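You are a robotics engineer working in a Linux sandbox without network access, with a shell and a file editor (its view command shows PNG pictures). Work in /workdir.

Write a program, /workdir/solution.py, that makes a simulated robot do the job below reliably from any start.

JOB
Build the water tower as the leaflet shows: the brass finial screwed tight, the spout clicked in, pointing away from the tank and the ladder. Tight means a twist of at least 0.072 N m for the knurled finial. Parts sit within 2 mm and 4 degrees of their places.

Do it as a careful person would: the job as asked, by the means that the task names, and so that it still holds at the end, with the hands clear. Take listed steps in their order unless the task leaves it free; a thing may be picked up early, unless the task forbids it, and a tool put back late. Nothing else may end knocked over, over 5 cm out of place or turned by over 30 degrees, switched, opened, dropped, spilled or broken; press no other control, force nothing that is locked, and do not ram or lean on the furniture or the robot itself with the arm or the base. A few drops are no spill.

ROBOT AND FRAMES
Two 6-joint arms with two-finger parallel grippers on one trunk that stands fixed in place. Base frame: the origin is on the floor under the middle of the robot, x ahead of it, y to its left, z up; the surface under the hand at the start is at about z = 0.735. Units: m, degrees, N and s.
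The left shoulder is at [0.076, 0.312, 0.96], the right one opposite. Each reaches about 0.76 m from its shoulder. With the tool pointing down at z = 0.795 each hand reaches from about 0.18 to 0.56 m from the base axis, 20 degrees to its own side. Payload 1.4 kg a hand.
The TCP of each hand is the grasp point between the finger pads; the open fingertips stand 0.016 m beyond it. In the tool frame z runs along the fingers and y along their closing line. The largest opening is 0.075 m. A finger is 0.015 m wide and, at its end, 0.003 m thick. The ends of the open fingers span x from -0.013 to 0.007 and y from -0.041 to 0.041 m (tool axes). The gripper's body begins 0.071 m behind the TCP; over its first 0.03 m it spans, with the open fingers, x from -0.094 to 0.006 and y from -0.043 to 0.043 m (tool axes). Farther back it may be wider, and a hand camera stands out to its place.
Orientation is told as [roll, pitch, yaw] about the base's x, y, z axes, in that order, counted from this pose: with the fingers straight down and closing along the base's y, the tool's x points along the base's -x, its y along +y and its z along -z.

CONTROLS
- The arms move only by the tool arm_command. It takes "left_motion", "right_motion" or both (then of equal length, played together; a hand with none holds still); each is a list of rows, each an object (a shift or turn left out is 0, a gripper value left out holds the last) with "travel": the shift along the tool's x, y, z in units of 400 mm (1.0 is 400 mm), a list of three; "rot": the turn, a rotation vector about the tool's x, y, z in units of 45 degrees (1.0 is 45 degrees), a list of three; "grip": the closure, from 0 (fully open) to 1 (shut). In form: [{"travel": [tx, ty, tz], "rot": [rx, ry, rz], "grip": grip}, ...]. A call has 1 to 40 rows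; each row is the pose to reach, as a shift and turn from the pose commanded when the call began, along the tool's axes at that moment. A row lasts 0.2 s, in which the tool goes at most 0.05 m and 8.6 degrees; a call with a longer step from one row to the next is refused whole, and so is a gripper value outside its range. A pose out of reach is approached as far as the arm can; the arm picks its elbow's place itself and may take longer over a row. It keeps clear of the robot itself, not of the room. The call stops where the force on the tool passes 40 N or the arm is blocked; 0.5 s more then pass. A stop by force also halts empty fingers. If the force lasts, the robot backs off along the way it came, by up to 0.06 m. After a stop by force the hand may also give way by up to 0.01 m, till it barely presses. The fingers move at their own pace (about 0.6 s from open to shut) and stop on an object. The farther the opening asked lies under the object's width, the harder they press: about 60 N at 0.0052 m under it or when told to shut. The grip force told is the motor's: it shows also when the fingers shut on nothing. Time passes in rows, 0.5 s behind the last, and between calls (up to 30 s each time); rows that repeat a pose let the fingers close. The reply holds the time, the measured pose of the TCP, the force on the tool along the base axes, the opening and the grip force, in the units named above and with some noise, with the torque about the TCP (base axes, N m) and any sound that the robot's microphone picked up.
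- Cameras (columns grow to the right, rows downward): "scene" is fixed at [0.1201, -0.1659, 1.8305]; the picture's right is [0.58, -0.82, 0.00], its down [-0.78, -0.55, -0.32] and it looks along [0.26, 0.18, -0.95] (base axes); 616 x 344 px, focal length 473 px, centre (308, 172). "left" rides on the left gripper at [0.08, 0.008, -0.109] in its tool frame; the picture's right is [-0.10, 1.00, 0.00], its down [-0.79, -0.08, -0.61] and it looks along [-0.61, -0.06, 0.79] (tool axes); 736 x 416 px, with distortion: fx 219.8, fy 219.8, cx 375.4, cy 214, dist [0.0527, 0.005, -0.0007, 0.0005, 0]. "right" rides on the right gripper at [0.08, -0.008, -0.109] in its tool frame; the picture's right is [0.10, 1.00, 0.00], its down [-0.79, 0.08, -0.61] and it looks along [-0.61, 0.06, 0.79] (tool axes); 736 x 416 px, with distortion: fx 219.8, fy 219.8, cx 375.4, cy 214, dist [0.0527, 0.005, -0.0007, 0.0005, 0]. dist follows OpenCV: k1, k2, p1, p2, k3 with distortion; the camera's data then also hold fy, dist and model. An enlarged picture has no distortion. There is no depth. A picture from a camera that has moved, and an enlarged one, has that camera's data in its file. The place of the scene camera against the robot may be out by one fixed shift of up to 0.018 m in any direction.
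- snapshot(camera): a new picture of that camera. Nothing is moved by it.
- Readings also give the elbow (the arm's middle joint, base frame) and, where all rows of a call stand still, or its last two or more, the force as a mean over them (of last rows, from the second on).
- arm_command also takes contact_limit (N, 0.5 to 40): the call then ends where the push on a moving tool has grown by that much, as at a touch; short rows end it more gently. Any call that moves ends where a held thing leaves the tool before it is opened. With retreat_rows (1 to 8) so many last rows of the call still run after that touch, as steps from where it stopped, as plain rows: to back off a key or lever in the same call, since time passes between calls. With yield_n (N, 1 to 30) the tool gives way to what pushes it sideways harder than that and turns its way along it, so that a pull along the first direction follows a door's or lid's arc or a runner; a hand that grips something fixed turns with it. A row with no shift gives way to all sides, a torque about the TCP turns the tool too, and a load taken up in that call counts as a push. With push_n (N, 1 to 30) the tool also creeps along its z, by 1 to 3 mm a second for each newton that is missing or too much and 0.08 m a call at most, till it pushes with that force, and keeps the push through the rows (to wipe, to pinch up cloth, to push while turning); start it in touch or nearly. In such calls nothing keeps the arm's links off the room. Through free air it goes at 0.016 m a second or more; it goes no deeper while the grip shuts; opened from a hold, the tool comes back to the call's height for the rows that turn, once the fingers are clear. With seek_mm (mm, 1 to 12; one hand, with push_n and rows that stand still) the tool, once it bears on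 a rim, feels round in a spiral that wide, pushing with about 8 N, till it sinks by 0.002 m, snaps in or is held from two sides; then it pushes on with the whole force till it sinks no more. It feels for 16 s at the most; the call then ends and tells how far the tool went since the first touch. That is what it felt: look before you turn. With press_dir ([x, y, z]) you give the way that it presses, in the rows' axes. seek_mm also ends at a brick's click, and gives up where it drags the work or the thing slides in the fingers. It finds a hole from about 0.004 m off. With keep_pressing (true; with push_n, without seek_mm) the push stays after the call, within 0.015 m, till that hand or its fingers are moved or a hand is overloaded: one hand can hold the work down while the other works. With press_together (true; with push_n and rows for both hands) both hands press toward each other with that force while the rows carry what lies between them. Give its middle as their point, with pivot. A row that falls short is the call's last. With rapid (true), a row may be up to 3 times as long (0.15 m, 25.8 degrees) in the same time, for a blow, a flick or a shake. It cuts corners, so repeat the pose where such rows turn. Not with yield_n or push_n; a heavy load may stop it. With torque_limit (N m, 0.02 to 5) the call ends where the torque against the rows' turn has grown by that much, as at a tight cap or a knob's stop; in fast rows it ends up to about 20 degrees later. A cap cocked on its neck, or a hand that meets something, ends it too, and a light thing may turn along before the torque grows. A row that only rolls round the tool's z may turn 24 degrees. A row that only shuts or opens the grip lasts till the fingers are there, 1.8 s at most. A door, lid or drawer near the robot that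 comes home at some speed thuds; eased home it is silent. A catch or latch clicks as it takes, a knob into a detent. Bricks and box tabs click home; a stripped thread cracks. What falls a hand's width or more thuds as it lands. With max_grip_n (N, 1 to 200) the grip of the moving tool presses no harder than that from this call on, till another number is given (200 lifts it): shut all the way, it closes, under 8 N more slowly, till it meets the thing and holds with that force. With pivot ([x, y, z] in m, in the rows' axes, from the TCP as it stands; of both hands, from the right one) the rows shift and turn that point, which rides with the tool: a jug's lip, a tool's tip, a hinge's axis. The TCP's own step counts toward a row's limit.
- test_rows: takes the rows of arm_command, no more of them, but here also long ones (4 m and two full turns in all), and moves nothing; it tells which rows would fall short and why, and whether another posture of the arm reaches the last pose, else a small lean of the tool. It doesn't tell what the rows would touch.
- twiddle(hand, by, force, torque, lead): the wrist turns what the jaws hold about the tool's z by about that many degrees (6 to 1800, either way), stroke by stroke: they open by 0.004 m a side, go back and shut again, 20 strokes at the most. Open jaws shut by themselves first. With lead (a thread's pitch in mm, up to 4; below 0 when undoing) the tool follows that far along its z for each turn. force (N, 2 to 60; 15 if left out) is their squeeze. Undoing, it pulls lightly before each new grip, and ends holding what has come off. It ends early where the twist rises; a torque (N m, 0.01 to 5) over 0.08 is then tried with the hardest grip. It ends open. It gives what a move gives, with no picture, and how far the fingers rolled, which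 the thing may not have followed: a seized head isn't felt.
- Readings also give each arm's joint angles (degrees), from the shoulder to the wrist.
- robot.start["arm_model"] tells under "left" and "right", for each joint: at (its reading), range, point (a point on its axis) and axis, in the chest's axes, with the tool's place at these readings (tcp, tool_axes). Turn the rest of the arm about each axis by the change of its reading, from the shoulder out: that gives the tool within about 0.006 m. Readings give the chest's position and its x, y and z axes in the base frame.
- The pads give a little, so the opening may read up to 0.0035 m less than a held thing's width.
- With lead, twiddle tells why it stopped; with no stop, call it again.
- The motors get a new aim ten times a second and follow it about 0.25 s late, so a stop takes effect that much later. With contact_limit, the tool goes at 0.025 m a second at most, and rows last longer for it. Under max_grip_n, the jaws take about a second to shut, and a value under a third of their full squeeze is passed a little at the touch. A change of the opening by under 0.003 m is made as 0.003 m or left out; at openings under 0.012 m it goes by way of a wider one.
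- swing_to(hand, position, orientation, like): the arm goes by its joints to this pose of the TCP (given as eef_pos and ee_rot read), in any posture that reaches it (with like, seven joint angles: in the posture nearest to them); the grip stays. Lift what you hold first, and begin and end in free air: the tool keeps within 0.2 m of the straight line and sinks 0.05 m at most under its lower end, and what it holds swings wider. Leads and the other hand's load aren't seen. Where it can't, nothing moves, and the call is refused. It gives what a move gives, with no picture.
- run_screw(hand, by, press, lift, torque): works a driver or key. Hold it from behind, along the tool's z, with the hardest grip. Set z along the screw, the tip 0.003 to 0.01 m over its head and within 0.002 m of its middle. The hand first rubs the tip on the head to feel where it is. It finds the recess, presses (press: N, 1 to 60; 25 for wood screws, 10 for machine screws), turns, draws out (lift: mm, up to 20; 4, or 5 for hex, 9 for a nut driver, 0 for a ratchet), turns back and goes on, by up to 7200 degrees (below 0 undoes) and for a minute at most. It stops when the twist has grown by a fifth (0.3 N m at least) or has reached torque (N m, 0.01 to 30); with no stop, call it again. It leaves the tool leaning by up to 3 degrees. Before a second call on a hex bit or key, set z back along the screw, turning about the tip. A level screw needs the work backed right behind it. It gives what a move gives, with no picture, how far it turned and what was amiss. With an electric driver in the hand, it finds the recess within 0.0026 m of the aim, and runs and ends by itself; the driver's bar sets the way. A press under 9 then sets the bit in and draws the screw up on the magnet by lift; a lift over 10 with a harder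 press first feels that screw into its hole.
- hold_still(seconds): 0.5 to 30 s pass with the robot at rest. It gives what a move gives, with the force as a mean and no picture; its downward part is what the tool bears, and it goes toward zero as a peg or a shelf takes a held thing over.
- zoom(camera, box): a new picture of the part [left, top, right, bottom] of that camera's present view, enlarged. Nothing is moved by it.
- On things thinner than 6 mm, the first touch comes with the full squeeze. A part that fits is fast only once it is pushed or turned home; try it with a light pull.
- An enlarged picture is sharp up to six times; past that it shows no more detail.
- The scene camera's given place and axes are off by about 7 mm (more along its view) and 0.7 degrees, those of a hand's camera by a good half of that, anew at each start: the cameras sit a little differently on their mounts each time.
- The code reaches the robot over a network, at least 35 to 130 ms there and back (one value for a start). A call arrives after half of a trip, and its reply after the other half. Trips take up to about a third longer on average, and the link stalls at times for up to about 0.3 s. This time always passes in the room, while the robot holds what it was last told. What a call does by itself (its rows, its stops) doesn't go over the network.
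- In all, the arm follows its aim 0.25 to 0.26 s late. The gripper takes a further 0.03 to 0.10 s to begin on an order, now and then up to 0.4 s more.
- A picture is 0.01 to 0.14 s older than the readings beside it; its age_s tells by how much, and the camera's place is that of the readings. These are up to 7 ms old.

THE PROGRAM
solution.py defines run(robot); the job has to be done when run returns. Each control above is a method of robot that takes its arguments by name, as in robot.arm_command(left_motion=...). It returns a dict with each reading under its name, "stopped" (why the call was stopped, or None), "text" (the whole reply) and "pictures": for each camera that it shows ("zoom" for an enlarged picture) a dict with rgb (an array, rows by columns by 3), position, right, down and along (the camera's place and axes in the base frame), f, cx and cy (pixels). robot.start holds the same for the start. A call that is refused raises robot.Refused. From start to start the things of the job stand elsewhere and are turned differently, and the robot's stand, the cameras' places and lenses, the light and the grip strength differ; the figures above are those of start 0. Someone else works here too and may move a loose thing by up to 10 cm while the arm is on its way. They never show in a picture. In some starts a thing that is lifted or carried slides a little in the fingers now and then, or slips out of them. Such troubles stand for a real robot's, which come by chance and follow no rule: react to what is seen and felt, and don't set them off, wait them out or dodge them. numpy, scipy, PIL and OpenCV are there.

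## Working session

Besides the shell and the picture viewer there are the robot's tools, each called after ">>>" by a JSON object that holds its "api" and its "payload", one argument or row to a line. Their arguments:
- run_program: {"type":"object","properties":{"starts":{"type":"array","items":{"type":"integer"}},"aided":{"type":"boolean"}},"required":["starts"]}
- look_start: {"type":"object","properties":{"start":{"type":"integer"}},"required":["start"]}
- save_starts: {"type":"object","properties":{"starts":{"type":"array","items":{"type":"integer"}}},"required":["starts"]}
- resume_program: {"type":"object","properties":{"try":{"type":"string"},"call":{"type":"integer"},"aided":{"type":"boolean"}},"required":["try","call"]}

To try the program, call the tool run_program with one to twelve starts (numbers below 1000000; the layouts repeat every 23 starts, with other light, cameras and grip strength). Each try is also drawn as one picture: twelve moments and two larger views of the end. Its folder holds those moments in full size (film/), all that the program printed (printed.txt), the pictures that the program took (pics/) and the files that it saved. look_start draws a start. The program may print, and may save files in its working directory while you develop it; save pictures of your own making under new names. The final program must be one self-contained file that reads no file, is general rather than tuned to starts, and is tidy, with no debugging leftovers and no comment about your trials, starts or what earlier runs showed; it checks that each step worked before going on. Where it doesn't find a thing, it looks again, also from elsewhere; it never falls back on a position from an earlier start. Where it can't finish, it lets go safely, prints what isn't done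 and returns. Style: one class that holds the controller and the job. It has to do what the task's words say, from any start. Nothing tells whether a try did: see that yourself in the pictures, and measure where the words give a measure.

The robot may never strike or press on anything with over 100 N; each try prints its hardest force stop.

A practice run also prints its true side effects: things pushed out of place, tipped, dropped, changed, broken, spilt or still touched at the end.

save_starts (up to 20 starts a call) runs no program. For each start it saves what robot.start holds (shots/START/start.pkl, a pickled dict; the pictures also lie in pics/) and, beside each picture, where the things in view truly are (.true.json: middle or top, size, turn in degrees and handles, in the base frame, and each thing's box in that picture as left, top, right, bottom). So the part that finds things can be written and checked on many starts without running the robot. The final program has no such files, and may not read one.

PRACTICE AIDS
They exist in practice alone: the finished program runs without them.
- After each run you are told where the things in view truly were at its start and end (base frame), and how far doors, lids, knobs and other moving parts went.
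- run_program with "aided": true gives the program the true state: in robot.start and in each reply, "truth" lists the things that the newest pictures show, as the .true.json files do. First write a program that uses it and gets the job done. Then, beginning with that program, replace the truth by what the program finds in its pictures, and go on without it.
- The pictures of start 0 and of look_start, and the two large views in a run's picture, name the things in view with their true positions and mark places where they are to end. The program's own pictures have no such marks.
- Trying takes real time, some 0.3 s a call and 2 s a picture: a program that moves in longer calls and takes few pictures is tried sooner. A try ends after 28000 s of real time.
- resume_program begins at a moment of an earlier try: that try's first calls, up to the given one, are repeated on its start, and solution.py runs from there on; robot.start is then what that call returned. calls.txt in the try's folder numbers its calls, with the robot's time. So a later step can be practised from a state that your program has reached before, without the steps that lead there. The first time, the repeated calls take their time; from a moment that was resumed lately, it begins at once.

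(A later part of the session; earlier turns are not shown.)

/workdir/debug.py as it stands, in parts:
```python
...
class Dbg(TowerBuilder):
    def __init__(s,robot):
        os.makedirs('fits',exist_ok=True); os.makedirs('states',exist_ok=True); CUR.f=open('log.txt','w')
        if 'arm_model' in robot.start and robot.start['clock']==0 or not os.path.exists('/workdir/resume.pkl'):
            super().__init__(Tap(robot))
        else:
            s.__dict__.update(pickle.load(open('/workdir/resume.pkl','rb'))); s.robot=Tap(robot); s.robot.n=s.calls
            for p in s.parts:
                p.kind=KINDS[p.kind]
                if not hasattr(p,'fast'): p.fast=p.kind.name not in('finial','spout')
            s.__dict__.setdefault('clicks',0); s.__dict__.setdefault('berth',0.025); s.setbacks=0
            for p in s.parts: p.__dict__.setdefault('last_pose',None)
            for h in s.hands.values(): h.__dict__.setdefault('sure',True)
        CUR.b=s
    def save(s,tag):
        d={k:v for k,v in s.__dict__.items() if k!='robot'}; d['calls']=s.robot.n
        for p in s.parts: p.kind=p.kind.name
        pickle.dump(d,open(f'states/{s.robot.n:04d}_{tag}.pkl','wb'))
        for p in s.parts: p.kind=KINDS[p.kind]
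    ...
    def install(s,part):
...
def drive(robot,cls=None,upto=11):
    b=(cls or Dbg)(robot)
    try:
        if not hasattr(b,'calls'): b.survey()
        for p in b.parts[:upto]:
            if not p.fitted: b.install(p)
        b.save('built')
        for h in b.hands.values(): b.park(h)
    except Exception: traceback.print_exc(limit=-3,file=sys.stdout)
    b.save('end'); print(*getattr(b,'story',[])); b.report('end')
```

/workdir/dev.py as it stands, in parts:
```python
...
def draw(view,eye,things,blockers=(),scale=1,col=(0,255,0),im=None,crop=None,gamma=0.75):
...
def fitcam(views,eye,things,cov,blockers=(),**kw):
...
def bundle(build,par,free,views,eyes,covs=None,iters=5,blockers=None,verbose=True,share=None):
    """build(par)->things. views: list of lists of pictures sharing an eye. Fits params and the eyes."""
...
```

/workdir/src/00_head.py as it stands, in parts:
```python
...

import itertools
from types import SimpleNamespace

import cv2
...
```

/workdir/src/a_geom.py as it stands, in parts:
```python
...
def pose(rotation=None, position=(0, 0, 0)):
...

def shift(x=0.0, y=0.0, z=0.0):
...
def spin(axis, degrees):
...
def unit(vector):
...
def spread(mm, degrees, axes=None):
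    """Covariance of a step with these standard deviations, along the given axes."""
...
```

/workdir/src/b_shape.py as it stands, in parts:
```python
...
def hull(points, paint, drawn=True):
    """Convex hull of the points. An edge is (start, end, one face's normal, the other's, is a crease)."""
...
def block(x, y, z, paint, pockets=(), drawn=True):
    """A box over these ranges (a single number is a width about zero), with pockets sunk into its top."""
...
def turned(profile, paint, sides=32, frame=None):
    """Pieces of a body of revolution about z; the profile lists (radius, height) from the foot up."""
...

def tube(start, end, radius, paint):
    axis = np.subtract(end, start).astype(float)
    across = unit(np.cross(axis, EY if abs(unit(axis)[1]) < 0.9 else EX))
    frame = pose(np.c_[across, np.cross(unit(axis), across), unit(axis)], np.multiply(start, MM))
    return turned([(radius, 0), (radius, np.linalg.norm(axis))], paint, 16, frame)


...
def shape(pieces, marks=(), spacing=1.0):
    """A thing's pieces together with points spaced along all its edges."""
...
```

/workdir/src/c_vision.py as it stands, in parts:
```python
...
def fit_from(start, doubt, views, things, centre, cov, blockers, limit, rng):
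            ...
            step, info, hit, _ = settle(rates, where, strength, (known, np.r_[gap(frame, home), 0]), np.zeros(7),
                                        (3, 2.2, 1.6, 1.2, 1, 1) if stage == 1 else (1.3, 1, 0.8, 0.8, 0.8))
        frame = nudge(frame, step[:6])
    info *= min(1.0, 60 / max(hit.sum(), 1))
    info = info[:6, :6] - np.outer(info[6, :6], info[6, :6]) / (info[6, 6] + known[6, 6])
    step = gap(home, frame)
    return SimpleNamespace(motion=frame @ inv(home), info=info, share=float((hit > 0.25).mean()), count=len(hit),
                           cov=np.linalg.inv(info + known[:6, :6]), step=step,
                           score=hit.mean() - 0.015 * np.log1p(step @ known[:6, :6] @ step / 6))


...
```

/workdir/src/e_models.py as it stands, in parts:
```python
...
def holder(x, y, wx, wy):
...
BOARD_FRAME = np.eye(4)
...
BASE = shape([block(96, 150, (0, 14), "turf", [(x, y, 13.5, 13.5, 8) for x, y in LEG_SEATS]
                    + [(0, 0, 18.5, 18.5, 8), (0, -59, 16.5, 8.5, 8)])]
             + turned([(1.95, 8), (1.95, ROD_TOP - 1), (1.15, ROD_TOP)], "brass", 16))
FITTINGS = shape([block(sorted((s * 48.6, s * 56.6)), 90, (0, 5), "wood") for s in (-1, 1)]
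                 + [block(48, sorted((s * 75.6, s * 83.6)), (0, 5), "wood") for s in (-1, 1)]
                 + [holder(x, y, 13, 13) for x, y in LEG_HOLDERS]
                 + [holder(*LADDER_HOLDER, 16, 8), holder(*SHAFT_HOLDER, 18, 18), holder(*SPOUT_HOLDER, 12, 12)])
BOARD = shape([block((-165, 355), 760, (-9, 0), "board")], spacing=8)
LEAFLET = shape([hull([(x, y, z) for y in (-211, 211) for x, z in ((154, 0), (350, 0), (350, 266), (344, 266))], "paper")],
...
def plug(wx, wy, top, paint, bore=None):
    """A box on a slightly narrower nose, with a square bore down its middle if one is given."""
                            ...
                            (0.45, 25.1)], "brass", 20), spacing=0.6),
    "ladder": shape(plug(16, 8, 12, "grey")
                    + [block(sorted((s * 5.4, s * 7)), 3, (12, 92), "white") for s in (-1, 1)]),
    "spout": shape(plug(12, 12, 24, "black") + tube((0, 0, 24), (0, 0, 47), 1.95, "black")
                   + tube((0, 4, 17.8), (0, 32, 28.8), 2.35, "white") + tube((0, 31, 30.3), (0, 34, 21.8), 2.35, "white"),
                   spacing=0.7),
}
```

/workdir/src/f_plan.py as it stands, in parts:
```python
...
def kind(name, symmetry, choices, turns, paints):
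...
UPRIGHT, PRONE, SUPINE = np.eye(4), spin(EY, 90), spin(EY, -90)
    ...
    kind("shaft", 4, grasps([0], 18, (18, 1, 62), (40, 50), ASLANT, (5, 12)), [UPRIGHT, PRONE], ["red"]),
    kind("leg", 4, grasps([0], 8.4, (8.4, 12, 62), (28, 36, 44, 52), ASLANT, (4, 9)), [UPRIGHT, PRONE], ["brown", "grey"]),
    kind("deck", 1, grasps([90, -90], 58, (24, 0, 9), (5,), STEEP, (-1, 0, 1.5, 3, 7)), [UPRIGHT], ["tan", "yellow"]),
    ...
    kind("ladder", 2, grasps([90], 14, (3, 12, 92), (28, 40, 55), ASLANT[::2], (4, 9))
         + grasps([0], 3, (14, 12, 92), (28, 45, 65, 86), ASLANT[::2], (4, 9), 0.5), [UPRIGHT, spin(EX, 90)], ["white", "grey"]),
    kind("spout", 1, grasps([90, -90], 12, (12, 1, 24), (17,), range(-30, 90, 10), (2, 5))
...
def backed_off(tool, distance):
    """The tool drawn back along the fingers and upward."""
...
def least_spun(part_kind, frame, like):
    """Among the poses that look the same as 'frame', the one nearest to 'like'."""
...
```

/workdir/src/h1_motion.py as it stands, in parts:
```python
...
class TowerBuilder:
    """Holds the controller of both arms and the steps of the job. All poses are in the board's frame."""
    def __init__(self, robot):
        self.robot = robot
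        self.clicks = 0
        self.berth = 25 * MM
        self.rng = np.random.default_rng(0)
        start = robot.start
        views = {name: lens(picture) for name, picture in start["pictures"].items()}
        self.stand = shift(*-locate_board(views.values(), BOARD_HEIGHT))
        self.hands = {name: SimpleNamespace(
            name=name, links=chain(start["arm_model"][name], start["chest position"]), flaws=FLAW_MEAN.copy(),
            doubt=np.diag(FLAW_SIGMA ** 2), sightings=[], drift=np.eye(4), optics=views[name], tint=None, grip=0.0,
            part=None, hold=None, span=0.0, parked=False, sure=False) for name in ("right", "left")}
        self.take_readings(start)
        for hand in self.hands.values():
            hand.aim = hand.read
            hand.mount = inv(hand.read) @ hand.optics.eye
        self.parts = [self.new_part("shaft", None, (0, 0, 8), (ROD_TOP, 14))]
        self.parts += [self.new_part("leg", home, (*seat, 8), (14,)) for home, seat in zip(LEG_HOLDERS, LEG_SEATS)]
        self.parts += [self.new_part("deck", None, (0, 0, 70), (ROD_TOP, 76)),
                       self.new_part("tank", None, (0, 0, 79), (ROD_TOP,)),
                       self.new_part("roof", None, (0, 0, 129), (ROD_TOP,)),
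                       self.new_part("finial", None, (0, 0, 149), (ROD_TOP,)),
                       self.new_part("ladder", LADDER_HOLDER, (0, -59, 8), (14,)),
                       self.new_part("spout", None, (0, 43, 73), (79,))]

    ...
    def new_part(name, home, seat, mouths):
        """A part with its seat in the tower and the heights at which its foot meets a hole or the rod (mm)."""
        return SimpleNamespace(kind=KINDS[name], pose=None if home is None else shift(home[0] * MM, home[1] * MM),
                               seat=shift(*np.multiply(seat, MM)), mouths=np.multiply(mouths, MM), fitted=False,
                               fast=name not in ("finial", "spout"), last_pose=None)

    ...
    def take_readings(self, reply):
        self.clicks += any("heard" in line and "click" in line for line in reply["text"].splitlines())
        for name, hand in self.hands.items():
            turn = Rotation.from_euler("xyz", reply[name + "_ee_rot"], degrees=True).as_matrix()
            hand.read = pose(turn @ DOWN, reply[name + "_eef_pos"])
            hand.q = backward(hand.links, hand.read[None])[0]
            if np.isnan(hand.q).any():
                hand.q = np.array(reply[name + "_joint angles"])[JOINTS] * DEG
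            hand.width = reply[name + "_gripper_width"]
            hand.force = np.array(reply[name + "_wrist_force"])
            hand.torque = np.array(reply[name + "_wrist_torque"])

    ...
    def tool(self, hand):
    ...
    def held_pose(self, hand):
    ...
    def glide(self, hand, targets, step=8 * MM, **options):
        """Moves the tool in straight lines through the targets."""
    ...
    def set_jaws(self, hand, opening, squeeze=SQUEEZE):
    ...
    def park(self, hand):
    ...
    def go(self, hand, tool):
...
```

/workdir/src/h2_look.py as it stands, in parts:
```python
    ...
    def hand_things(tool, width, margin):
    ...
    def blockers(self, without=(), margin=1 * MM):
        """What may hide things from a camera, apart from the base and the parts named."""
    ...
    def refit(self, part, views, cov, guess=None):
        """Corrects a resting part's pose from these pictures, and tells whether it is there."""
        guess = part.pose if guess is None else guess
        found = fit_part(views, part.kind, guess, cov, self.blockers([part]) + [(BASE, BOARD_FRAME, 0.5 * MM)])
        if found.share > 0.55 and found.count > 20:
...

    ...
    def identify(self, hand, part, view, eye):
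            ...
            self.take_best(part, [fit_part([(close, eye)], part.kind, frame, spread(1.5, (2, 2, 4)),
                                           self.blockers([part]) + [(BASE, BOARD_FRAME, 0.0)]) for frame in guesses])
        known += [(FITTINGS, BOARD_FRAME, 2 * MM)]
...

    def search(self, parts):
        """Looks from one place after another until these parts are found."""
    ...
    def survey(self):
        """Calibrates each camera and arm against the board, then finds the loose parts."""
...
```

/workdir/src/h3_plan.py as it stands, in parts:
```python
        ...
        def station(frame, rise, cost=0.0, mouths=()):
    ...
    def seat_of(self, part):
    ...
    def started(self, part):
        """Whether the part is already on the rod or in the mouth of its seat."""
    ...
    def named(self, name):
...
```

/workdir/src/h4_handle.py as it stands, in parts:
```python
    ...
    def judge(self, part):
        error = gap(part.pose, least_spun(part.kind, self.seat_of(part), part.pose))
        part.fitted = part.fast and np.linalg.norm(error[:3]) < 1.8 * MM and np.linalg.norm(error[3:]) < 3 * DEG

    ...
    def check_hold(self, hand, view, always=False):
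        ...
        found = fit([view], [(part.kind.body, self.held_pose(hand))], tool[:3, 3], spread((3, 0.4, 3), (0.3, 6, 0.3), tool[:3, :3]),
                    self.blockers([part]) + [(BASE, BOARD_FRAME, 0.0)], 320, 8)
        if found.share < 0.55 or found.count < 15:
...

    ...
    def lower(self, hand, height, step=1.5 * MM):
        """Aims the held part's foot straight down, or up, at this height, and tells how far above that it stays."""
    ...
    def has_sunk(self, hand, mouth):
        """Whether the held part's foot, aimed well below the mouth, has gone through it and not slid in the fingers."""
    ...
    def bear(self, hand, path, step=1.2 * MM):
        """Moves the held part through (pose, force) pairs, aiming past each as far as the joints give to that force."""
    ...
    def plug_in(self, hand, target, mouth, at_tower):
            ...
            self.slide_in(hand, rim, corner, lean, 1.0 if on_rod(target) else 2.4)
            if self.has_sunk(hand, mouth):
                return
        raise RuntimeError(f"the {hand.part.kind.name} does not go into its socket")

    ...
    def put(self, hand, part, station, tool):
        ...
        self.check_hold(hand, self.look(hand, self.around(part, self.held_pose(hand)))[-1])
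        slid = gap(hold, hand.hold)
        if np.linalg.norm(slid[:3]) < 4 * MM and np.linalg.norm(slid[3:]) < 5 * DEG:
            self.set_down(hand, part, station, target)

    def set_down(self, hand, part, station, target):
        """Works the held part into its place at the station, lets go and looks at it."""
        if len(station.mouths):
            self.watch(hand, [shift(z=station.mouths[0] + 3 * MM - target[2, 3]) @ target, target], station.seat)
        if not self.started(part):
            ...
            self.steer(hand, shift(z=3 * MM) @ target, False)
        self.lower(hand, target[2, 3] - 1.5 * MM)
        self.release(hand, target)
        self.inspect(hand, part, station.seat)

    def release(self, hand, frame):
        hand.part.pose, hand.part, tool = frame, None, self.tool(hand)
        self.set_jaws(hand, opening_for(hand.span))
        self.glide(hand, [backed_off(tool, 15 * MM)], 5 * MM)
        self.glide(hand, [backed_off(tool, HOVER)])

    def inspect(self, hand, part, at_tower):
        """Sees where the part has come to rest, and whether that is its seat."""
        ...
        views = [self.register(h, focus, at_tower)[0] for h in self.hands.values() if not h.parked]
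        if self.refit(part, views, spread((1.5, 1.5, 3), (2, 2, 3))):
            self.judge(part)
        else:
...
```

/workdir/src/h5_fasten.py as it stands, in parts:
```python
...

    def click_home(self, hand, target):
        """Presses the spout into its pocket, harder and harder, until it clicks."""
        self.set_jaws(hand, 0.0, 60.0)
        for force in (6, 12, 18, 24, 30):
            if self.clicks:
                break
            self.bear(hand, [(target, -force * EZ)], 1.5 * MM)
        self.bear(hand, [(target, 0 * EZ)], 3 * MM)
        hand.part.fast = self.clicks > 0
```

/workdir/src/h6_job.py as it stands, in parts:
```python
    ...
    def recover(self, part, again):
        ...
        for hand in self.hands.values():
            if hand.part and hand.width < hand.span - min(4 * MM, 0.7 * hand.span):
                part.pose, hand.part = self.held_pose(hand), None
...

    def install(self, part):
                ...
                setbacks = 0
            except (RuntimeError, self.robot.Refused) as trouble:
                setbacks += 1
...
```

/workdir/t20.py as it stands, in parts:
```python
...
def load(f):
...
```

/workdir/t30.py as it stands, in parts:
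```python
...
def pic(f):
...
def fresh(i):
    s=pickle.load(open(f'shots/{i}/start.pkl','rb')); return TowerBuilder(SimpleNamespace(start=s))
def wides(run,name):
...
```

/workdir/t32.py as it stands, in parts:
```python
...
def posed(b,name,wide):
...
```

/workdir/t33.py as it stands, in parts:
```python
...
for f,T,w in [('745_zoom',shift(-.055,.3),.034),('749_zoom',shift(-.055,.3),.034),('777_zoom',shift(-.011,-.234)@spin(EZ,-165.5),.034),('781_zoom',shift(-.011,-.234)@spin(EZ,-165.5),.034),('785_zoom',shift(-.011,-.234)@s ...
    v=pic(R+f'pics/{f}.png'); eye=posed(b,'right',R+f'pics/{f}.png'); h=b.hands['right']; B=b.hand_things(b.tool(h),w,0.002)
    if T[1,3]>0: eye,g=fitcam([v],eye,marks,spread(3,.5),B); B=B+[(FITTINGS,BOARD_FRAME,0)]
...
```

View /workdir/view/a.png

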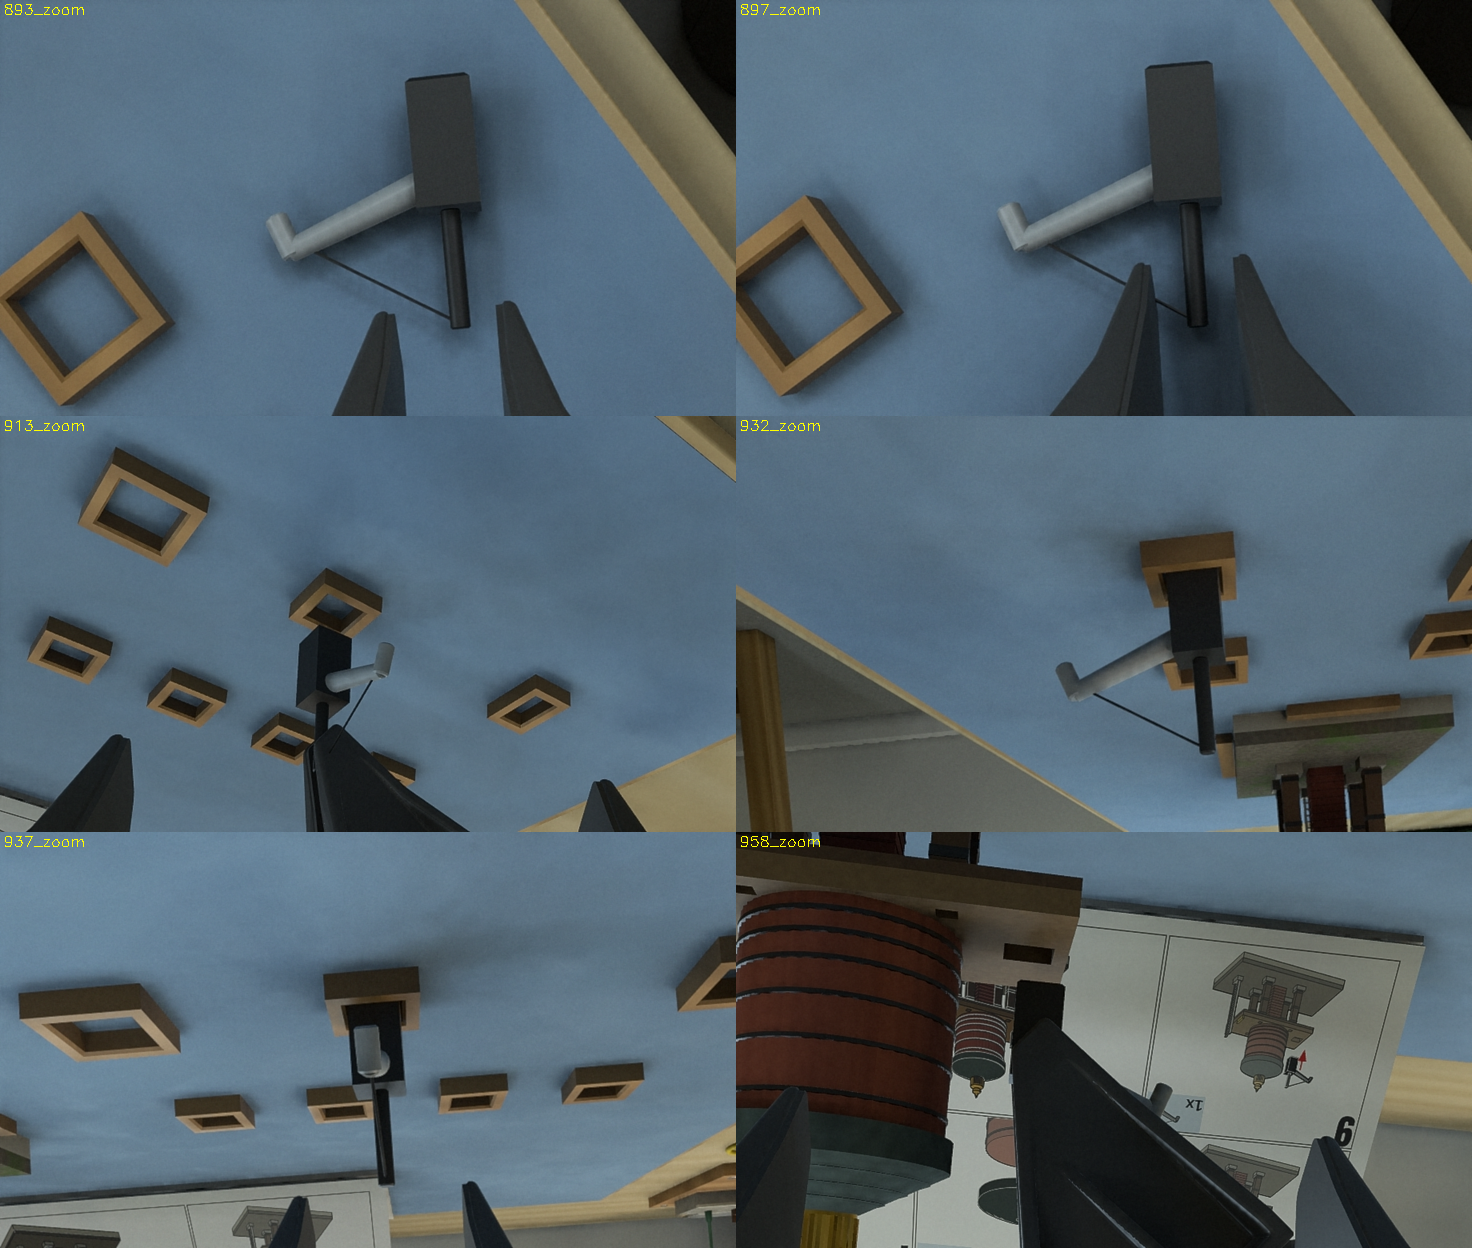

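```bash
cd /workdir && cat > t34.py <<'E'
from t32 import *
b=load(R+'states/0829_spout.pkl')
def cone(start,end,r0,r1,paint='w'):
    axis = np.subtract(end, start).astype(float)
    across = unit(np.cross(axis, EY if abs(unit(axis)[1]) < 0.9 else EX))
    frame = pose(np.c_[across, np.cross(unit(axis), across), unit(axis)], np.multiply(start, MM))
    return turned([(r0, 0), (r1, np.linalg.norm(axis))], paint, 16, frame)
def spout(p):
    foot=hull([(sx*w/2,sy*w/2,z) for sx in(-1,1) for sy in(-1,1) for w,z in((12-2*p['ch'],0),(12,p['cz']),(12,p['bt']))],'b')
    return shape([foot]+cone((0,0,p['bt']),(0,0,p['mt']),p['mr'],p['mr'])+cone((0,4,p['z0']),(0,p['y1'],p['z1']),p['r0'],p['r1'])
       +cone((0,p['y2'],p['z2']),(0,p['y3'],p['z3']),p['r2'],p['r2'])+cone((0,1,p['z4']),(0,26,p['z5']),p['r4'],p['r4']),spacing=0.7)
par=dict(ch=1,cz=1,bt=24,mt=47,mr=1.95,z0=17.8,y1=32,z1=28.8,r0=2.9,r1=2.2,y2=31,z2=30.3,y3=34,z3=21.8,r2=2.35,z4=45.5,z5=28.5,r4=0.3)
views=[];eyes=[];bl=[]
L=spout(par); lying=load(R+'states/0829_spout.pkl').named('spout').pose; H=shift(-.055,.215)@spin(EZ,92)
for f,n,T,w in [('893_zoom','left',lying,.0148),('897_zoom','left',lying,.0148),('932_zoom','right',H,.075),('937_zoom','left',H,.032),('931_zoom','left',H,.013)]:
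    v=pic(R+f'pics/{f}.png'); eye=posed(b,n,R+f'pics/{f}.png'); h=b.hands[n]; B=b.hand_things(b.tool(h),w,0.002)
    eye,g=fitcam([v],eye,[(FITTINGS, BOARD_FRAME)],spread(2,.3),B); B=B+[(FITTINGS,BOARD_FRAME,0)]
    g=fit([(v,eye)],[(L,T)],T[:3,3],spread((2,2,2),(1,1,2)),B,320)
    g0=fit([(v,eye)],[(SHAPES['spout'],T)],T[:3,3],spread((2,2,2),(1,1,2)),B,320)
    T=g.motion@T; print(f,round(g.share,2),g.count,(g.step/U6).round(1),f'  old',round(g0.share,2),(g0.step/U6).round(1))
    views.append([v]); eyes.append(inv(T)@eye); bl.append([(s,inv(T)@fr,m) for s,fr,m in B])
p,e=bundle(lambda p:[(spout(p),np.eye(4))],par,list(par),views,eyes,[spread(1.5,.3)]*len(eyes),blockers=lambda j,e:bl[j],iters=6)
ims=[draw(v[0],ee,[(spout(p),np.eye(4))],bb,scale=2,crop=20) for v,ee,bb in zip(views,e,bl)]
H=max(i.shape[0] for i in ims); cv2.imwrite('view/a.png',np.hstack([np.pad(i,((0,H-i.shape[0]),(0,0),(0,0))) for i in ims]))
E
time python3 t34.py
```

```text
893_zoom 0.71 319 [-0.4  0.3  4.5  1.3  0.9  0.2]   old 0.83 [-0.5  0.1  3.8  0.6  0.9  0.2]
897_zoom 0.74 319 [-0.4  0.1  3.   1.3  0.9  0.1]   old 0.85 [-0.5 -0.   2.8  0.8  0.9  0.1]
932_zoom 0.0 0 [0. 0. 0. 0. 0. 0.]   old 0.0 [0. 0. 0. 0. 0. 0.]
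937_zoom 0.85 268 [ 2.1 -0.  -0.5 -0.   0.2 -0.1]   old 0.86 [ 1.2 -0.1 -0.2 -0.1  0.2 -0. ]
931_zoom 0.17 319 [ -0.5 -19.7  -2.6  -0.3   2.3  -7. ]   old 0.13 [-5.4 -9.1 -8.8  1.8  5.8 12.9]
numpy/linalg/_linalg.py:2431: RuntimeWarning: invalid value encountered in det
  r = _umath_linalg.det(a, signature=signature)
Traceback (most recent call last):
  File "/workdir/t34.py", line 22, in <module>
    p,e=bundle(lambda p:[(spout(p),np.eye(4))],par,list(par),views,eyes,[spread(1.5,.3)]*len(eyes),blockers=lambda j,e:bl[j],iters=6)
        ~~~~~~^^^^^^^^^^^^^^^^^^^^^^^^^^^^^^^^^^^^^^^^^^^^^^^^^^^^^^^^^^^^^^^^^^^^^^^^^^^^^^^^^^^^^^^^^^^^^^^^^^^^^^^^^^^^^^^^^^^^^^^
  File "/workdir/dev.py", line 63, in bundle
    sl=slice(n+6*j,n+6*j+6); K=np.linalg.inv(c); H[sl,sl]+=K; g[sl]+=K@gap(eye,eyes0[j])
                                                                       ~~~^^^^^^^^^^^^^^
  File "scipy/spatial/transform/_rotation.pyx", line 1159, in scipy.spatial.transform._rotation.Rotation.from_matrix
numpy.linalg.LinAlgError: SVD did not converge

real	0m3.591s
user	0m6.104s
sys	0m0.156s
```

View /workdir/view/a.png

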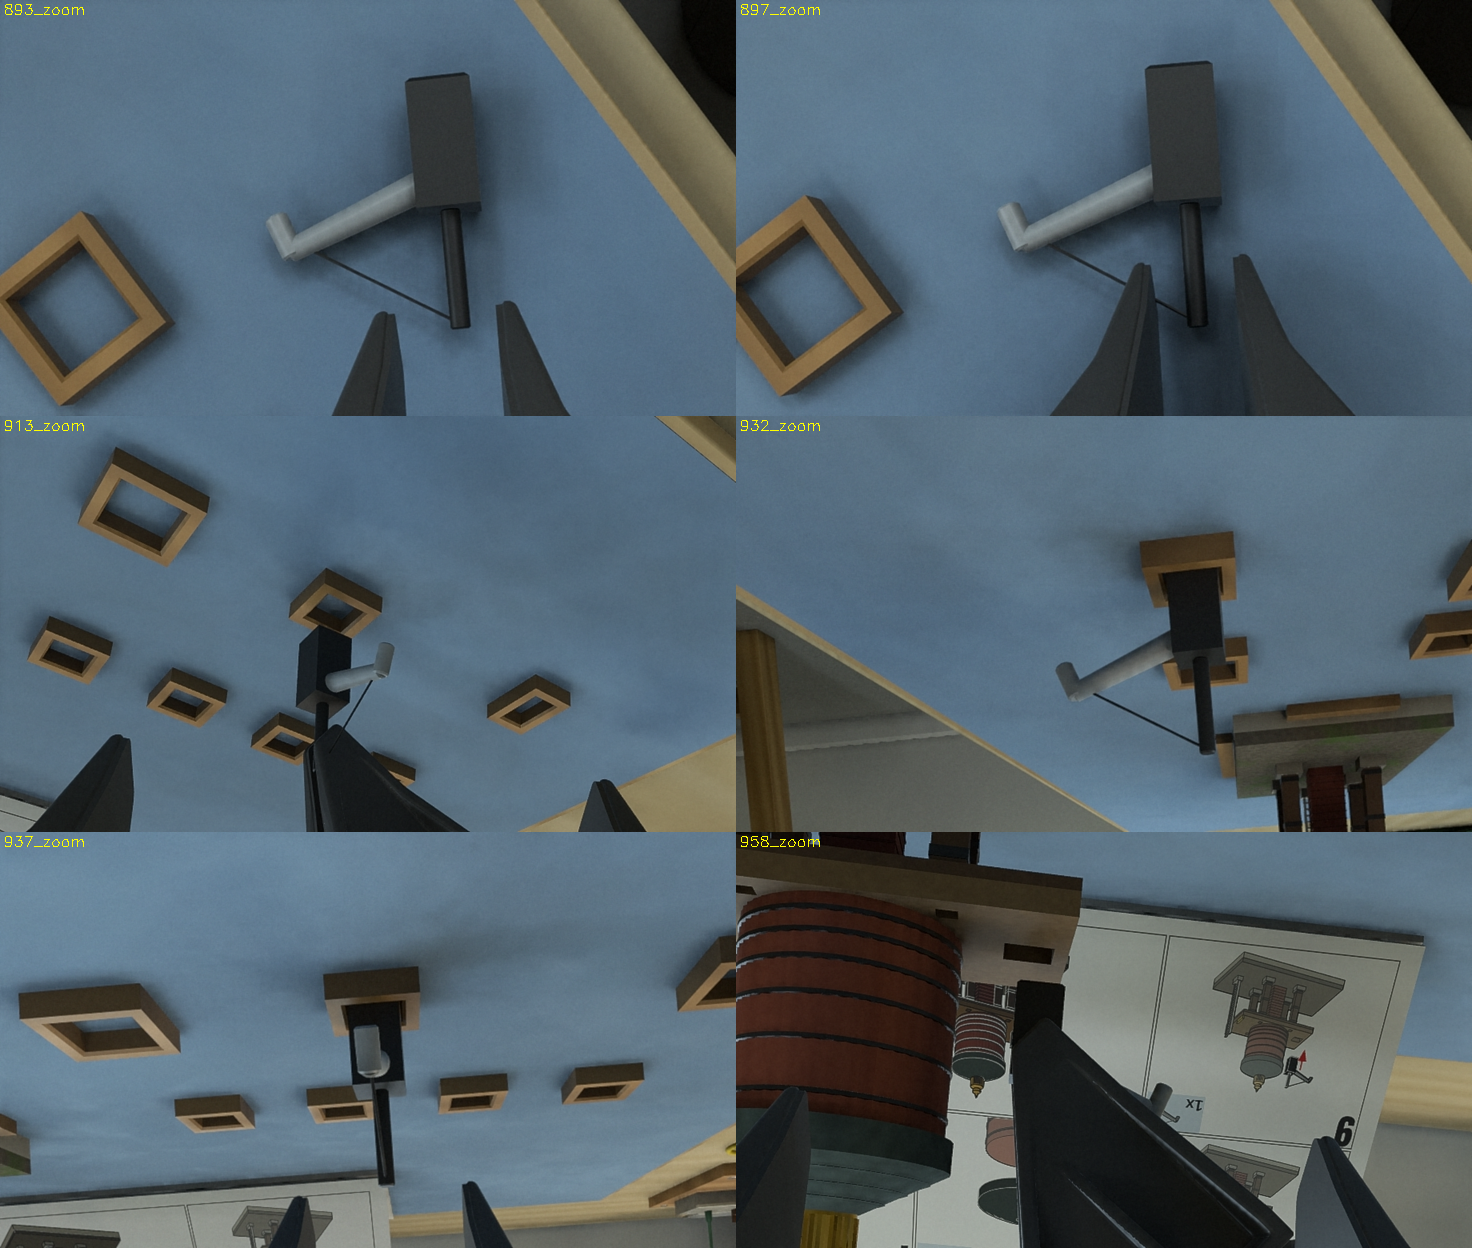

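```bash
cd /workdir && sed -i "s/('932_zoom','right',H,.075)/('932_zoom','left',H,.013)/; s/('931_zoom','left',H,.013)/('931_zoom','right',H,.075)/" t34.py && python3 t34.py
```

```text
893_zoom 0.71 319 [-0.4  0.3  4.5  1.3  0.9  0.2]   old 0.83 [-0.5  0.1  3.8  0.6  0.9  0.2]
897_zoom 0.74 319 [-0.4  0.1  3.   1.3  0.9  0.1]   old 0.85 [-0.5 -0.   2.8  0.8  0.9  0.1]
932_zoom 0.75 319 [ 0.3 -0.8  0.3 -1.7  0.3  0.2]   old 0.82 [ 0.2 -1.  -0.1 -0.6  0.4 -0.3]
937_zoom 0.85 268 [ 2.1 -0.  -0.5 -0.   0.2 -0.1]   old 0.86 [ 1.2 -0.1 -0.2 -0.1  0.2 -0. ]
931_zoom 0.82 274 [ 0.9  0.2 -0.2 -0.3  0.3 -0.1]   old 0.81 [ 0.9  0.3 -0.3 -0.2  0.2  0.1]
ch=0.85(0.21) cz=0.87(0.08) bt=24.18(0.10) mt=47.22(0.13) mr=1.93(0.01) z0=18.73(0.09) y1=32.13(0.18) z1=29.05(0.12) r0=3.08(0.03) r1=2.20(0.03) y2=31.20(0.11) z2=30.22(0.13) y3=34.17(0.10) z3=22.20(0.11) r2=2.33(0.03) z4=45.72(0.13) z5=30.31(0.13) r4=0.34(0.01)
[(0.91, 0.22), (0.89, 0.23), (0.88, 0.31), (0.84, 0.36), (0.85, 0.23)]
```

View /workdir/view/a.png

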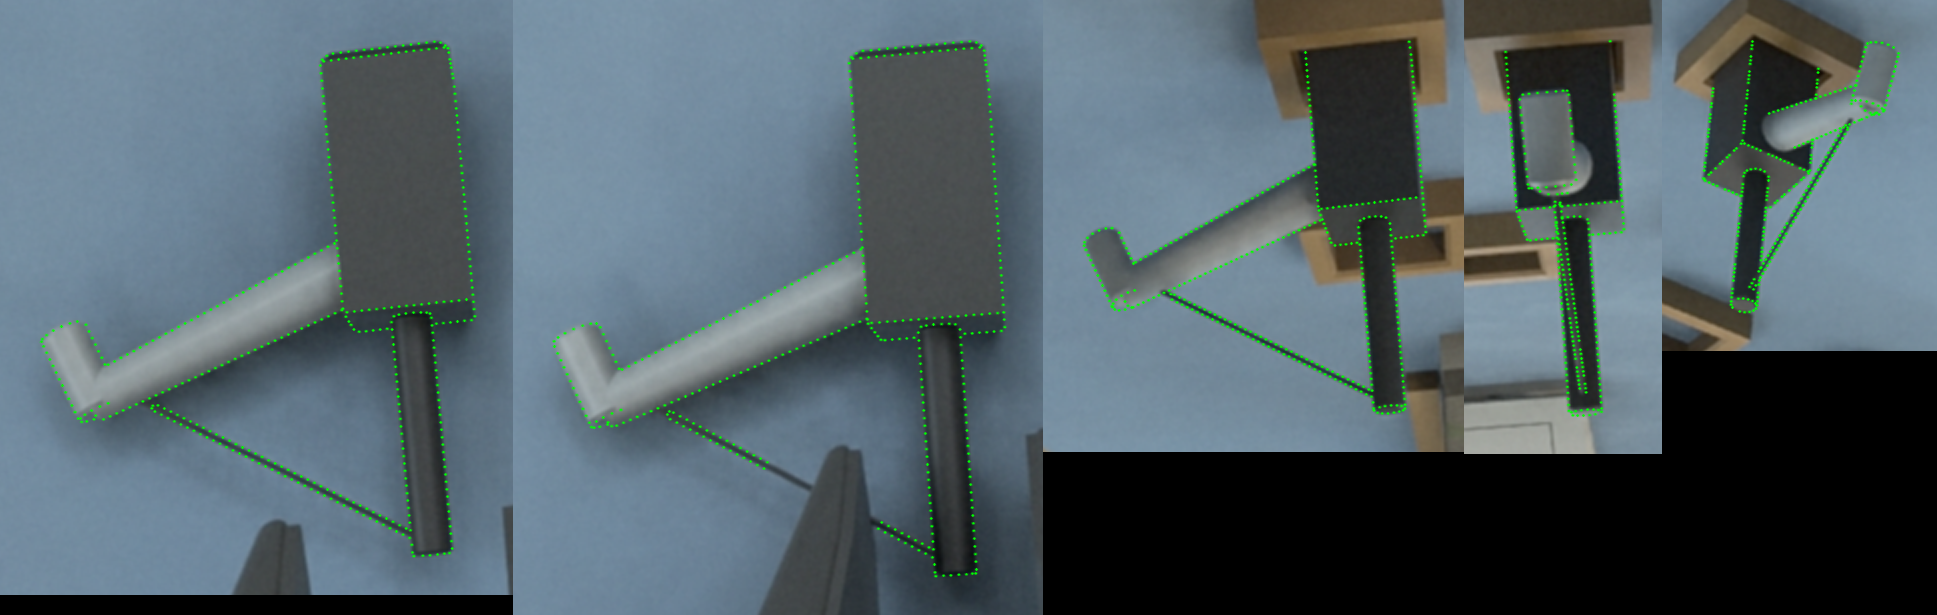

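```bash
cd /workdir && cp -r src src_bak5 && python3 - <<'E'
import re
def sub(f,a,b,n=1):
    t=open(f).read(); assert t.count(a)>=1,(f,a); assert n==0 or t.count(a)==n,(f,a,t.count(a)); open(f,'w').write(t.replace(a,b))
sub('src/b_shape.py','def tube(start, end, radius, paint):','def tube(start, end, radii, paint):')
sub('src/b_shape.py','turned([(radius, 0), (radius, np.linalg.norm(axis))], paint, 16, frame)','turned([(radii[0], 0), (radii[-1], np.linalg.norm(axis))], paint, 16, frame)')
sub('src/e_models.py','''    "ladder": shape(plug(16, 8, 12, "grey")
                    + [block(sorted((s * 5.4, s * 7)), 3, (12, 92), "white") for s in (-1, 1)]),
    "spout": shape(plug(12, 12, 24, "black") + tube((0, 0, 24), (0, 0, 47), 1.95, "black")
                   + tube((0, 4, 17.8), (0, 32, 28.8), 2.35, "white") + tube((0, 31, 30.3), (0, 34, 21.8), 2.35, "white"),
                   spacing=0.7),''','''    # Only the top rung is drawn: a row of like edges could be matched one rung off.
    "ladder": shape(plug(16, 8, 12, "grey") + [block(sorted((s * 5.4, s * 7)), 3, (12, 92), "white") for s in (-1, 1)]
                    + [block(10.8, 1.6, (z - 0.5, z + 0.5), "white", drawn=z == 91) for z in range(15, 92, 4)]),
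    "spout": shape(plug(12, 12, 24, "black") + tube((0, 0, 24), (0, 0, 47), [1.95], "black")
                   + tube((0, 4, 18.6), (0, 32, 28.9), [3.1, 2.2], "white")
                   + tube((0, 31.1, 30.1), (0, 34.1, 22.1), [2.3], "white"), spacing=0.7),''')
sub('src/c_vision.py','hit.mean() - 0.015 * np.log1p','hit.mean() - 0.05 * np.log1p')
sub('src/h1_motion.py','''self.clicks += any("heard" in line and "click" in line for line in reply["text"].splitlines())''','''self.clicked |= bool(re.search(r"heard.*(snap|click)", reply["text"]))''')
sub('src/h1_motion.py','self.clicks = 0','self.clicked = False')
sub('src/00_head.py','import itertools\n','import itertools\nimport re\n')
sub('src/h1_motion.py','''fitted=False,
                               fast=name not in ("finial", "spout"), last_pose=None)''','''fitted=False,
                               last_pose=None)''')
sub('src/h2_look.py','''self.blockers([part]) + [(BASE, BOARD_FRAME, 0.5 * MM)])''','''self.blockers([part]) + FIXTURES)''')
sub('src/h2_look.py','''self.blockers([part]) + [(BASE, BOARD_FRAME, 0.0)]) for''','''self.blockers([part]) + FIXTURES) for''')
sub('src/h4_handle.py','''self.blockers([part]) + [(BASE, BOARD_FRAME, 0.0)], 320''','''self.blockers([part]) + FIXTURES, 320''',2)
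sub('src/e_models.py','''BOARD = shape(''','''FIXTURES = [(BASE, BOARD_FRAME, 0.2 * MM), (FITTINGS, BOARD_FRAME, 0.2 * MM)]
BOARD = shape(''')
sub('src/h4_handle.py','''        error = gap(part.pose, least_spun(part.kind, self.seat_of(part), part.pose))
        part.fitted = part.fast and np.linalg.norm(error[:3]) < 1.8 * MM and np.linalg.norm(error[3:]) < 3 * DEG''',
'''        """Notes whether the part is seated; the finial and the spout are judged by the twist and the click instead."""
        error = gap(part.pose, least_spun(part.kind, self.seat_of(part), part.pose))
        seated = np.linalg.norm(error[:3]) < 1.8 * MM and np.linalg.norm(error[3:]) < 3 * DEG
        part.fitted = seated and part.kind.name not in ("finial", "spout")''')
sub('src/h4_handle.py','''        if self.refit(part, views, spread((1.5, 1.5, 3), (2, 2, 3))):
            self.judge(part)''','''        choices = [views] + [[view] for view in views if len(views) > 1]
        if any(self.refit(part, some, spread((1.5, 1.5, 3), (2, 2, 3))) for some in choices):
            self.judge(part)''')
sub('src/h4_handle.py','''            if self.has_sunk(hand, mouth):
                return
        raise RuntimeError(f"the {hand.part.kind.name} does not go into its socket")''','''            if self.snapped(hand.part) or self.has_sunk(hand, mouth):
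                return
        raise RuntimeError(f"the {hand.part.kind.name} does not go into its socket")''')
sub('src/h4_handle.py','''        self.lower(hand, target[2, 3] - 1.5 * MM)
        self.release(hand, target)
        self.inspect(hand, part, station.seat)

    def release(self, hand, frame):
        hand.part.pose, hand.part, tool = frame, None, self.tool(hand)
''','''        self.lower(hand, target[2, 3] - 1.5 * MM)
        self.release(hand, target)
        if not part.fitted:
            self.inspect(hand, part, station.seat)

    def release(self, hand, frame):
        hand.part.fitted = self.snapped(hand.part)
        hand.part.pose, hand.part, tool = frame, None, self.tool(hand)
''')
sub('src/h4_handle.py','''        """Works the held part into its place at the station, lets go and looks at it."""
''','''        """Works the held part into its place at the station, lets go and looks at it."""
        self.clicked = False
''')
sub('src/h5_fasten.py','''    def click_home(self, hand, target):
        """Presses the spout into its pocket, harder and harder, until it clicks."""
        self.set_jaws(hand, 0.0, 60.0)
        for force in (6, 12, 18, 24, 30):
            if self.clicks:
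                break
            self.bear(hand, [(target, -force * EZ)], 1.5 * MM)
        self.bear(hand, [(target, 0 * EZ)], 3 * MM)
        hand.part.fast = self.clicks > 0''','''    def snapped(self, part):
        """Whether this is the spout, and it has been heard to click into its pocket."""
        return self.clicked and part.kind.name == "spout" and self.held_pose(self.holder(part))[2, 3] > 50 * MM

    def click_home(self, hand, target):
        """Presses the spout into its pocket, harder and harder, until it clicks."""
        self.set_jaws(hand, 0.0, 60.0)
        for force in range(6, 44, 4):
            if self.clicked:
                break
            self.bear(hand, [(target, -force * EZ)], 1.5 * MM)
        self.bear(hand, [(target, 0 * EZ)], 3 * MM)''')
E
grep -n "heard" runs/*/printed.txt runs/*/calls.txt | cut -c1-200 | head -30; cat runs/023_start12/printed.txt | head -20
```

```text
runs/015_start8/printed.txt:1:   SOUND 597 heard: thud
runs/023_start12/printed.txt:1:   SOUND 915 heard: snap
   SOUND 915 heard: snap
[1066] spout Setback: the spout is not to be seen
[1125] spout Setback: the spout is not to be seen
[1181] spout Setback: the left hand was stopped: stopped in row 4 (left hand): the held thing left the tool; the commanded pose is now the measured one
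Setback: the spout is not to be seen
[1278] spout Traceback (most recent call last):
  File "/workdir/debug.py", line 69, in advance
    try: super().advance(part)
         ~~~~~~~~~~~~~~~^^^^^^
  File "<all>", line 1921, in advance
    self.find(part)
    ~~~~~~~~~^^^^^^
  File "<all>", line 1557, in find
    raise RuntimeError(f"the {part.kind.name} is not to be seen")
RuntimeError: the spout is not to be seen

During handling of the above exception, another exception occurred:

Traceback (most recent call last):
  File "/workdir/debug.py", line 78, in install
```

```bash
cd /workdir && python3 - <<'E'
def sub(f,a,b,n=1):
    t=open(f).read(); assert t.count(a)>=1,(f,a); assert n==0 or t.count(a)==n,(f,a,t.count(a)); open(f,'w').write(t.replace(a,b))
sub('src/h4_handle.py','''lets go and looks at it."""
        self.clicked = False
''','''lets go and looks at it."""
''')
sub('src/h4_handle.py','''        slid = gap(hold, hand.hold)
''','''        slid, self.clicked = gap(hold, hand.hold), False
''')
sub('src/h5_fasten.py','''        return self.clicked and part.kind.name == "spout" and self.held_pose(self.holder(part))[2, 3] > 50 * MM''','''        return self.clicked and part.kind.name == "spout" and self.held_pose(self.holder(part))[2, 3] > 50 * MM''')
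sub('src/f_plan.py','''(4, 9)), [UPRIGHT, PRONE], ["brown", "grey"]),''','''(4, 9)), [UPRIGHT, spin(EY, 92.6)],
         ["brown", "grey"]),''')
sub('src/f_plan.py','''[UPRIGHT, spin(EX, 90)], ["white", "grey"]),''','''[UPRIGHT, spin(EX, 91.8)], ["white", "grey"]),''')
sub('src/h6_job.py','''            if hand.part and hand.width < hand.span - min(4 * MM, 0.7 * hand.span):''','''            if hand.part and self.snapped(part):
                self.release(hand, self.seat_of(part))
            elif hand.part and hand.width < hand.span - min(4 * MM, 0.7 * hand.span):''')
sub('src/h6_job.py','except (RuntimeError, self.robot.Refused) as trouble:','except self.troubles as trouble:')
sub('src/h1_motion.py','''        self.clicked = False
''','''        self.troubles = (RuntimeError, ValueError, cv2.error, robot.Refused)
        self.clicked = False
''')
open('src/h6_job.py','a').write('''
    def let_go(self, hand):
        """Leaves a held part in its seat if it has got that far, else back where it was taken from."""
        if not self.started(hand.part):
            tool = hand.part.pose @ inv(hand.hold)
            self.go(hand, backed_off(shift(z=16 * MM) @ tool, 35 * MM))
            self.glide(hand, [shift(z=16 * MM) @ tool, tool], 4 * MM)
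        self.release(hand, self.held_pose(hand))

    def clear_hands(self):
        """Brings both hands back to rest, empty."""
        for hand in list(self.hands.values()) * 2:
            try:
                if hand.part:
                    self.let_go(hand)
                self.park(hand)
            except self.troubles as trouble:
                print(f"Setback: {trouble}")

    def build(self):
        """The whole job, in the leaflet's order."""
        try:
            self.survey()
            for part in self.parts:
                self.install(part)
        except self.troubles as trouble:
            print(f"Giving up: {trouble}")
        self.clear_hands()
        missing = [part.kind.name for part in self.parts if not part.fitted]
        print("Not done: " + ", ".join(missing) if missing else "The water tower is built.")


def run(robot):
    TowerBuilder(robot).build()
''')
sub('debug.py',"""                if not hasattr(p,'fast'): p.fast=p.kind.name not in('finial','spout')
""","")
sub('debug.py',"s.__dict__.setdefault('clicks',0);","s.__dict__.setdefault('clicked',False); s.troubles=(RuntimeError,ValueError,cv2.error,robot.Refused);")
sub('debug.py',"if k!='robot'}","if k not in('robot','troubles')}")
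sub('debug.py',"""        for h in b.hands.values(): b.park(h)""","""        b.clear_hands()""")
sub('offline.py',"TowerBuilder(SimpleNamespace(start=s))","TowerBuilder(SimpleNamespace(start=s,Refused=KeyError))")
sub('t30.py',"TowerBuilder(SimpleNamespace(start=s))","TowerBuilder(SimpleNamespace(start=s,Refused=KeyError))")
E
(python3 t23.py "range(0,23,2)" spout > o1.txt 2>&1 &  python3 t23.py "range(1,23,2)" spout > o2.txt 2>&1; wait; cat o1.txt o2.txt | sort -n)
```

```text
0 [ 0.415 -0.12 ] spout r:az29/t0>az60/t0 b2.0 f4.0 w12@1,-212 r:az-120/t-35>az90/t55 b4.3 f1.3 w4@-55,215 l:az-90/t55>az0/t55 b6.7 f23.9 w4 (13s)
1 [ 0.465 -0.07 ] spout l:az-70/t30>az60/t30 b3.5 f1.1 w12@-130,248 l:az60/t-35>az-90/t55 b4.3 f1.3 w4@-55,215 l:az0/t40>az-90/t40 b8.5 f11.4 w12 (7s)
2 [ 0.515 -0.12 ] spout l:az-19/t45>az90/t-45 b3.3 f1.1 w4@-55,215 l:az0/t50>az-90/t50 b8.5 f10.9 w12 (4s)
3 [ 0.515 -0.02 ] spout l:az66/t-35>az-90/t55 b6.7 f7.6 w4@-55,215 l:az-0/t50>az-90/t50 b8.5 f10.9 w12 (4s)
4 [ 0.465 -0.12 ] spout r:az133/t0>az30/t0 b2.0 f4.0 w12@-83,98 l:az-150/t-35>az-90/t55 b4.3 f1.3 w4@-55,215 l:az0/t50>az-90/t50 b8.5 f10.9 w12 (9s)
5 [ 0.415 -0.02 ] spout l:az5/t40>az90/t-50 b3.1 f1.4 w4@-55,215 r:az90/t55>az0/t55 b6.7 f23.9 w4 (5s)
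6 [ 0.465 -0.02 ] spout l:az23/t20>az-90/t20 b3.1 f2.0 w12@-99,272 l:az-90/t-35>az-90/t55 b4.3 f1.3 w4@-55,215 l:az-0/t40>az-90/t40 b8.5 f11.4 w12 (8s)
7 [ 0.415 -0.02 ] spout l:az-35/t-35>az-90/t55 b4.3 f1.3 w4@-55,215 r:az90/t55>az0/t55 b6.7 f23.9 w4 (5s)
8 [ 0.465 -0.02 ] spout l:az-143/t35>az90/t-55 b3.6 f0.7 w4@-55,215 l:az-0/t40>az-90/t40 b8.5 f11.4 w12 (2s)
9 [ 0.465 -0.02 ] spout l:az-70/t30>az60/t30 b3.5 f1.1 w12@-130,248 l:az60/t-35>az-90/t55 b4.3 f1.3 w4@-55,215 l:az0/t40>az-90/t40 b8.5 f11.4 w12 (7s)
10 [ 0.465 -0.12 ] spout r:az89/t-35>az90/t55 b4.3 f1.3 w4@-55,215 l:az-90/t55>az0/t55 b6.7 f23.9 w4 (5s)
11 [ 0.515 -0.12 ] spout l:az-16/t10>az60/t10 b2.5 f2.9 w12@-130,248 l:az60/t-35>az-90/t55 b4.3 f1.3 w4@-55,215 l:az0/t50>az-90/t50 b8.5 f10.9 w12 (8s)
12 [ 0.465 -0.12 ] spout l:az58/t-35>az-90/t55 b4.3 f1.3 w4@-55,215 l:az0/t50>az-90/t50 b8.5 f10.9 w12 (3s)
13 [ 0.465 -0.02 ] spout r:az-30/t0>az90/t-0 b2.0 f4.0 w12@-6,-208 r:az-90/t-35>az90/t55 b4.3 f1.3 w4@-55,215 l:az-90/t50>az-0/t50 b6.3 f30.0 w4 (11s)
14 [ 0.465 -0.02 ] spout l:az-84/t-0>az60/t-0 b2.0 f4.0 w12@-124,77 l:az60/t-35>az-90/t55 b4.3 f1.3 w4@-55,215 l:az-0/t40>az-90/t40 b8.5 f11.4 w12 (6s)
15 [ 0.465 -0.02 ] spout l:az5/t-0>az60/t-0 b2.0 f4.0 w12@-124,77 l:az60/t-35>az-90/t55 b4.3 f1.3 w4@-55,215 l:az0/t40>az-90/t40 b8.5 f11.4 w12 (7s)
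16 [ 0.415 -0.07 ] spout r:az124/t10>az-60/t10 b2.6 f2.9 w12@-28,-238 r:az120/t-35>az90/t55 b4.3 f1.3 w4@-55,215 l:az-90/t50>az-0/t50 b6.3 f30.0 w4 (13s)
17 [ 0.515 -0.07 ] spout l:az-55/t45>az90/t-45 b3.3 f1.1 w4@-55,215 l:az0/t50>az-90/t50 b8.5 f10.9 w12 (2s)
18 [ 0.465 -0.02 ] spout l:az125/t-35>az-90/t55 b4.3 f1.3 w4@-55,215 l:az-0/t40>az-90/t40 b8.5 f11.4 w12 (2s)
19 [ 0.465 -0.12 ] spout r:az2/t20>az60/t20 b3.0 f2.0 w12@-124,77 l:az60/t-35>az-90/t55 b4.3 f1.3 w4@-55,215 l:az0/t50>az-90/t50 b8.5 f10.9 w12 (7s)
20 [ 0.415 -0.12 ] spout r:az88/t0>az60/t0 b2.0 f4.0 w12@1,-212 r:az-120/t-35>az90/t55 b4.3 f1.3 w4@-55,215 l:az-90/t50>az0/t50 b6.3 f30.0 w4 (10s)
21 [ 0.465 -0.07 ] spout l:az-150/t-35>az-90/t55 b4.3 f1.3 w4@-55,215 l:az0/t40>az-90/t40 b8.5 f11.4 w12 (2s)
22 [ 0.465 -0.07 ] spout FAIL no way to grasp the spout (1s)
```

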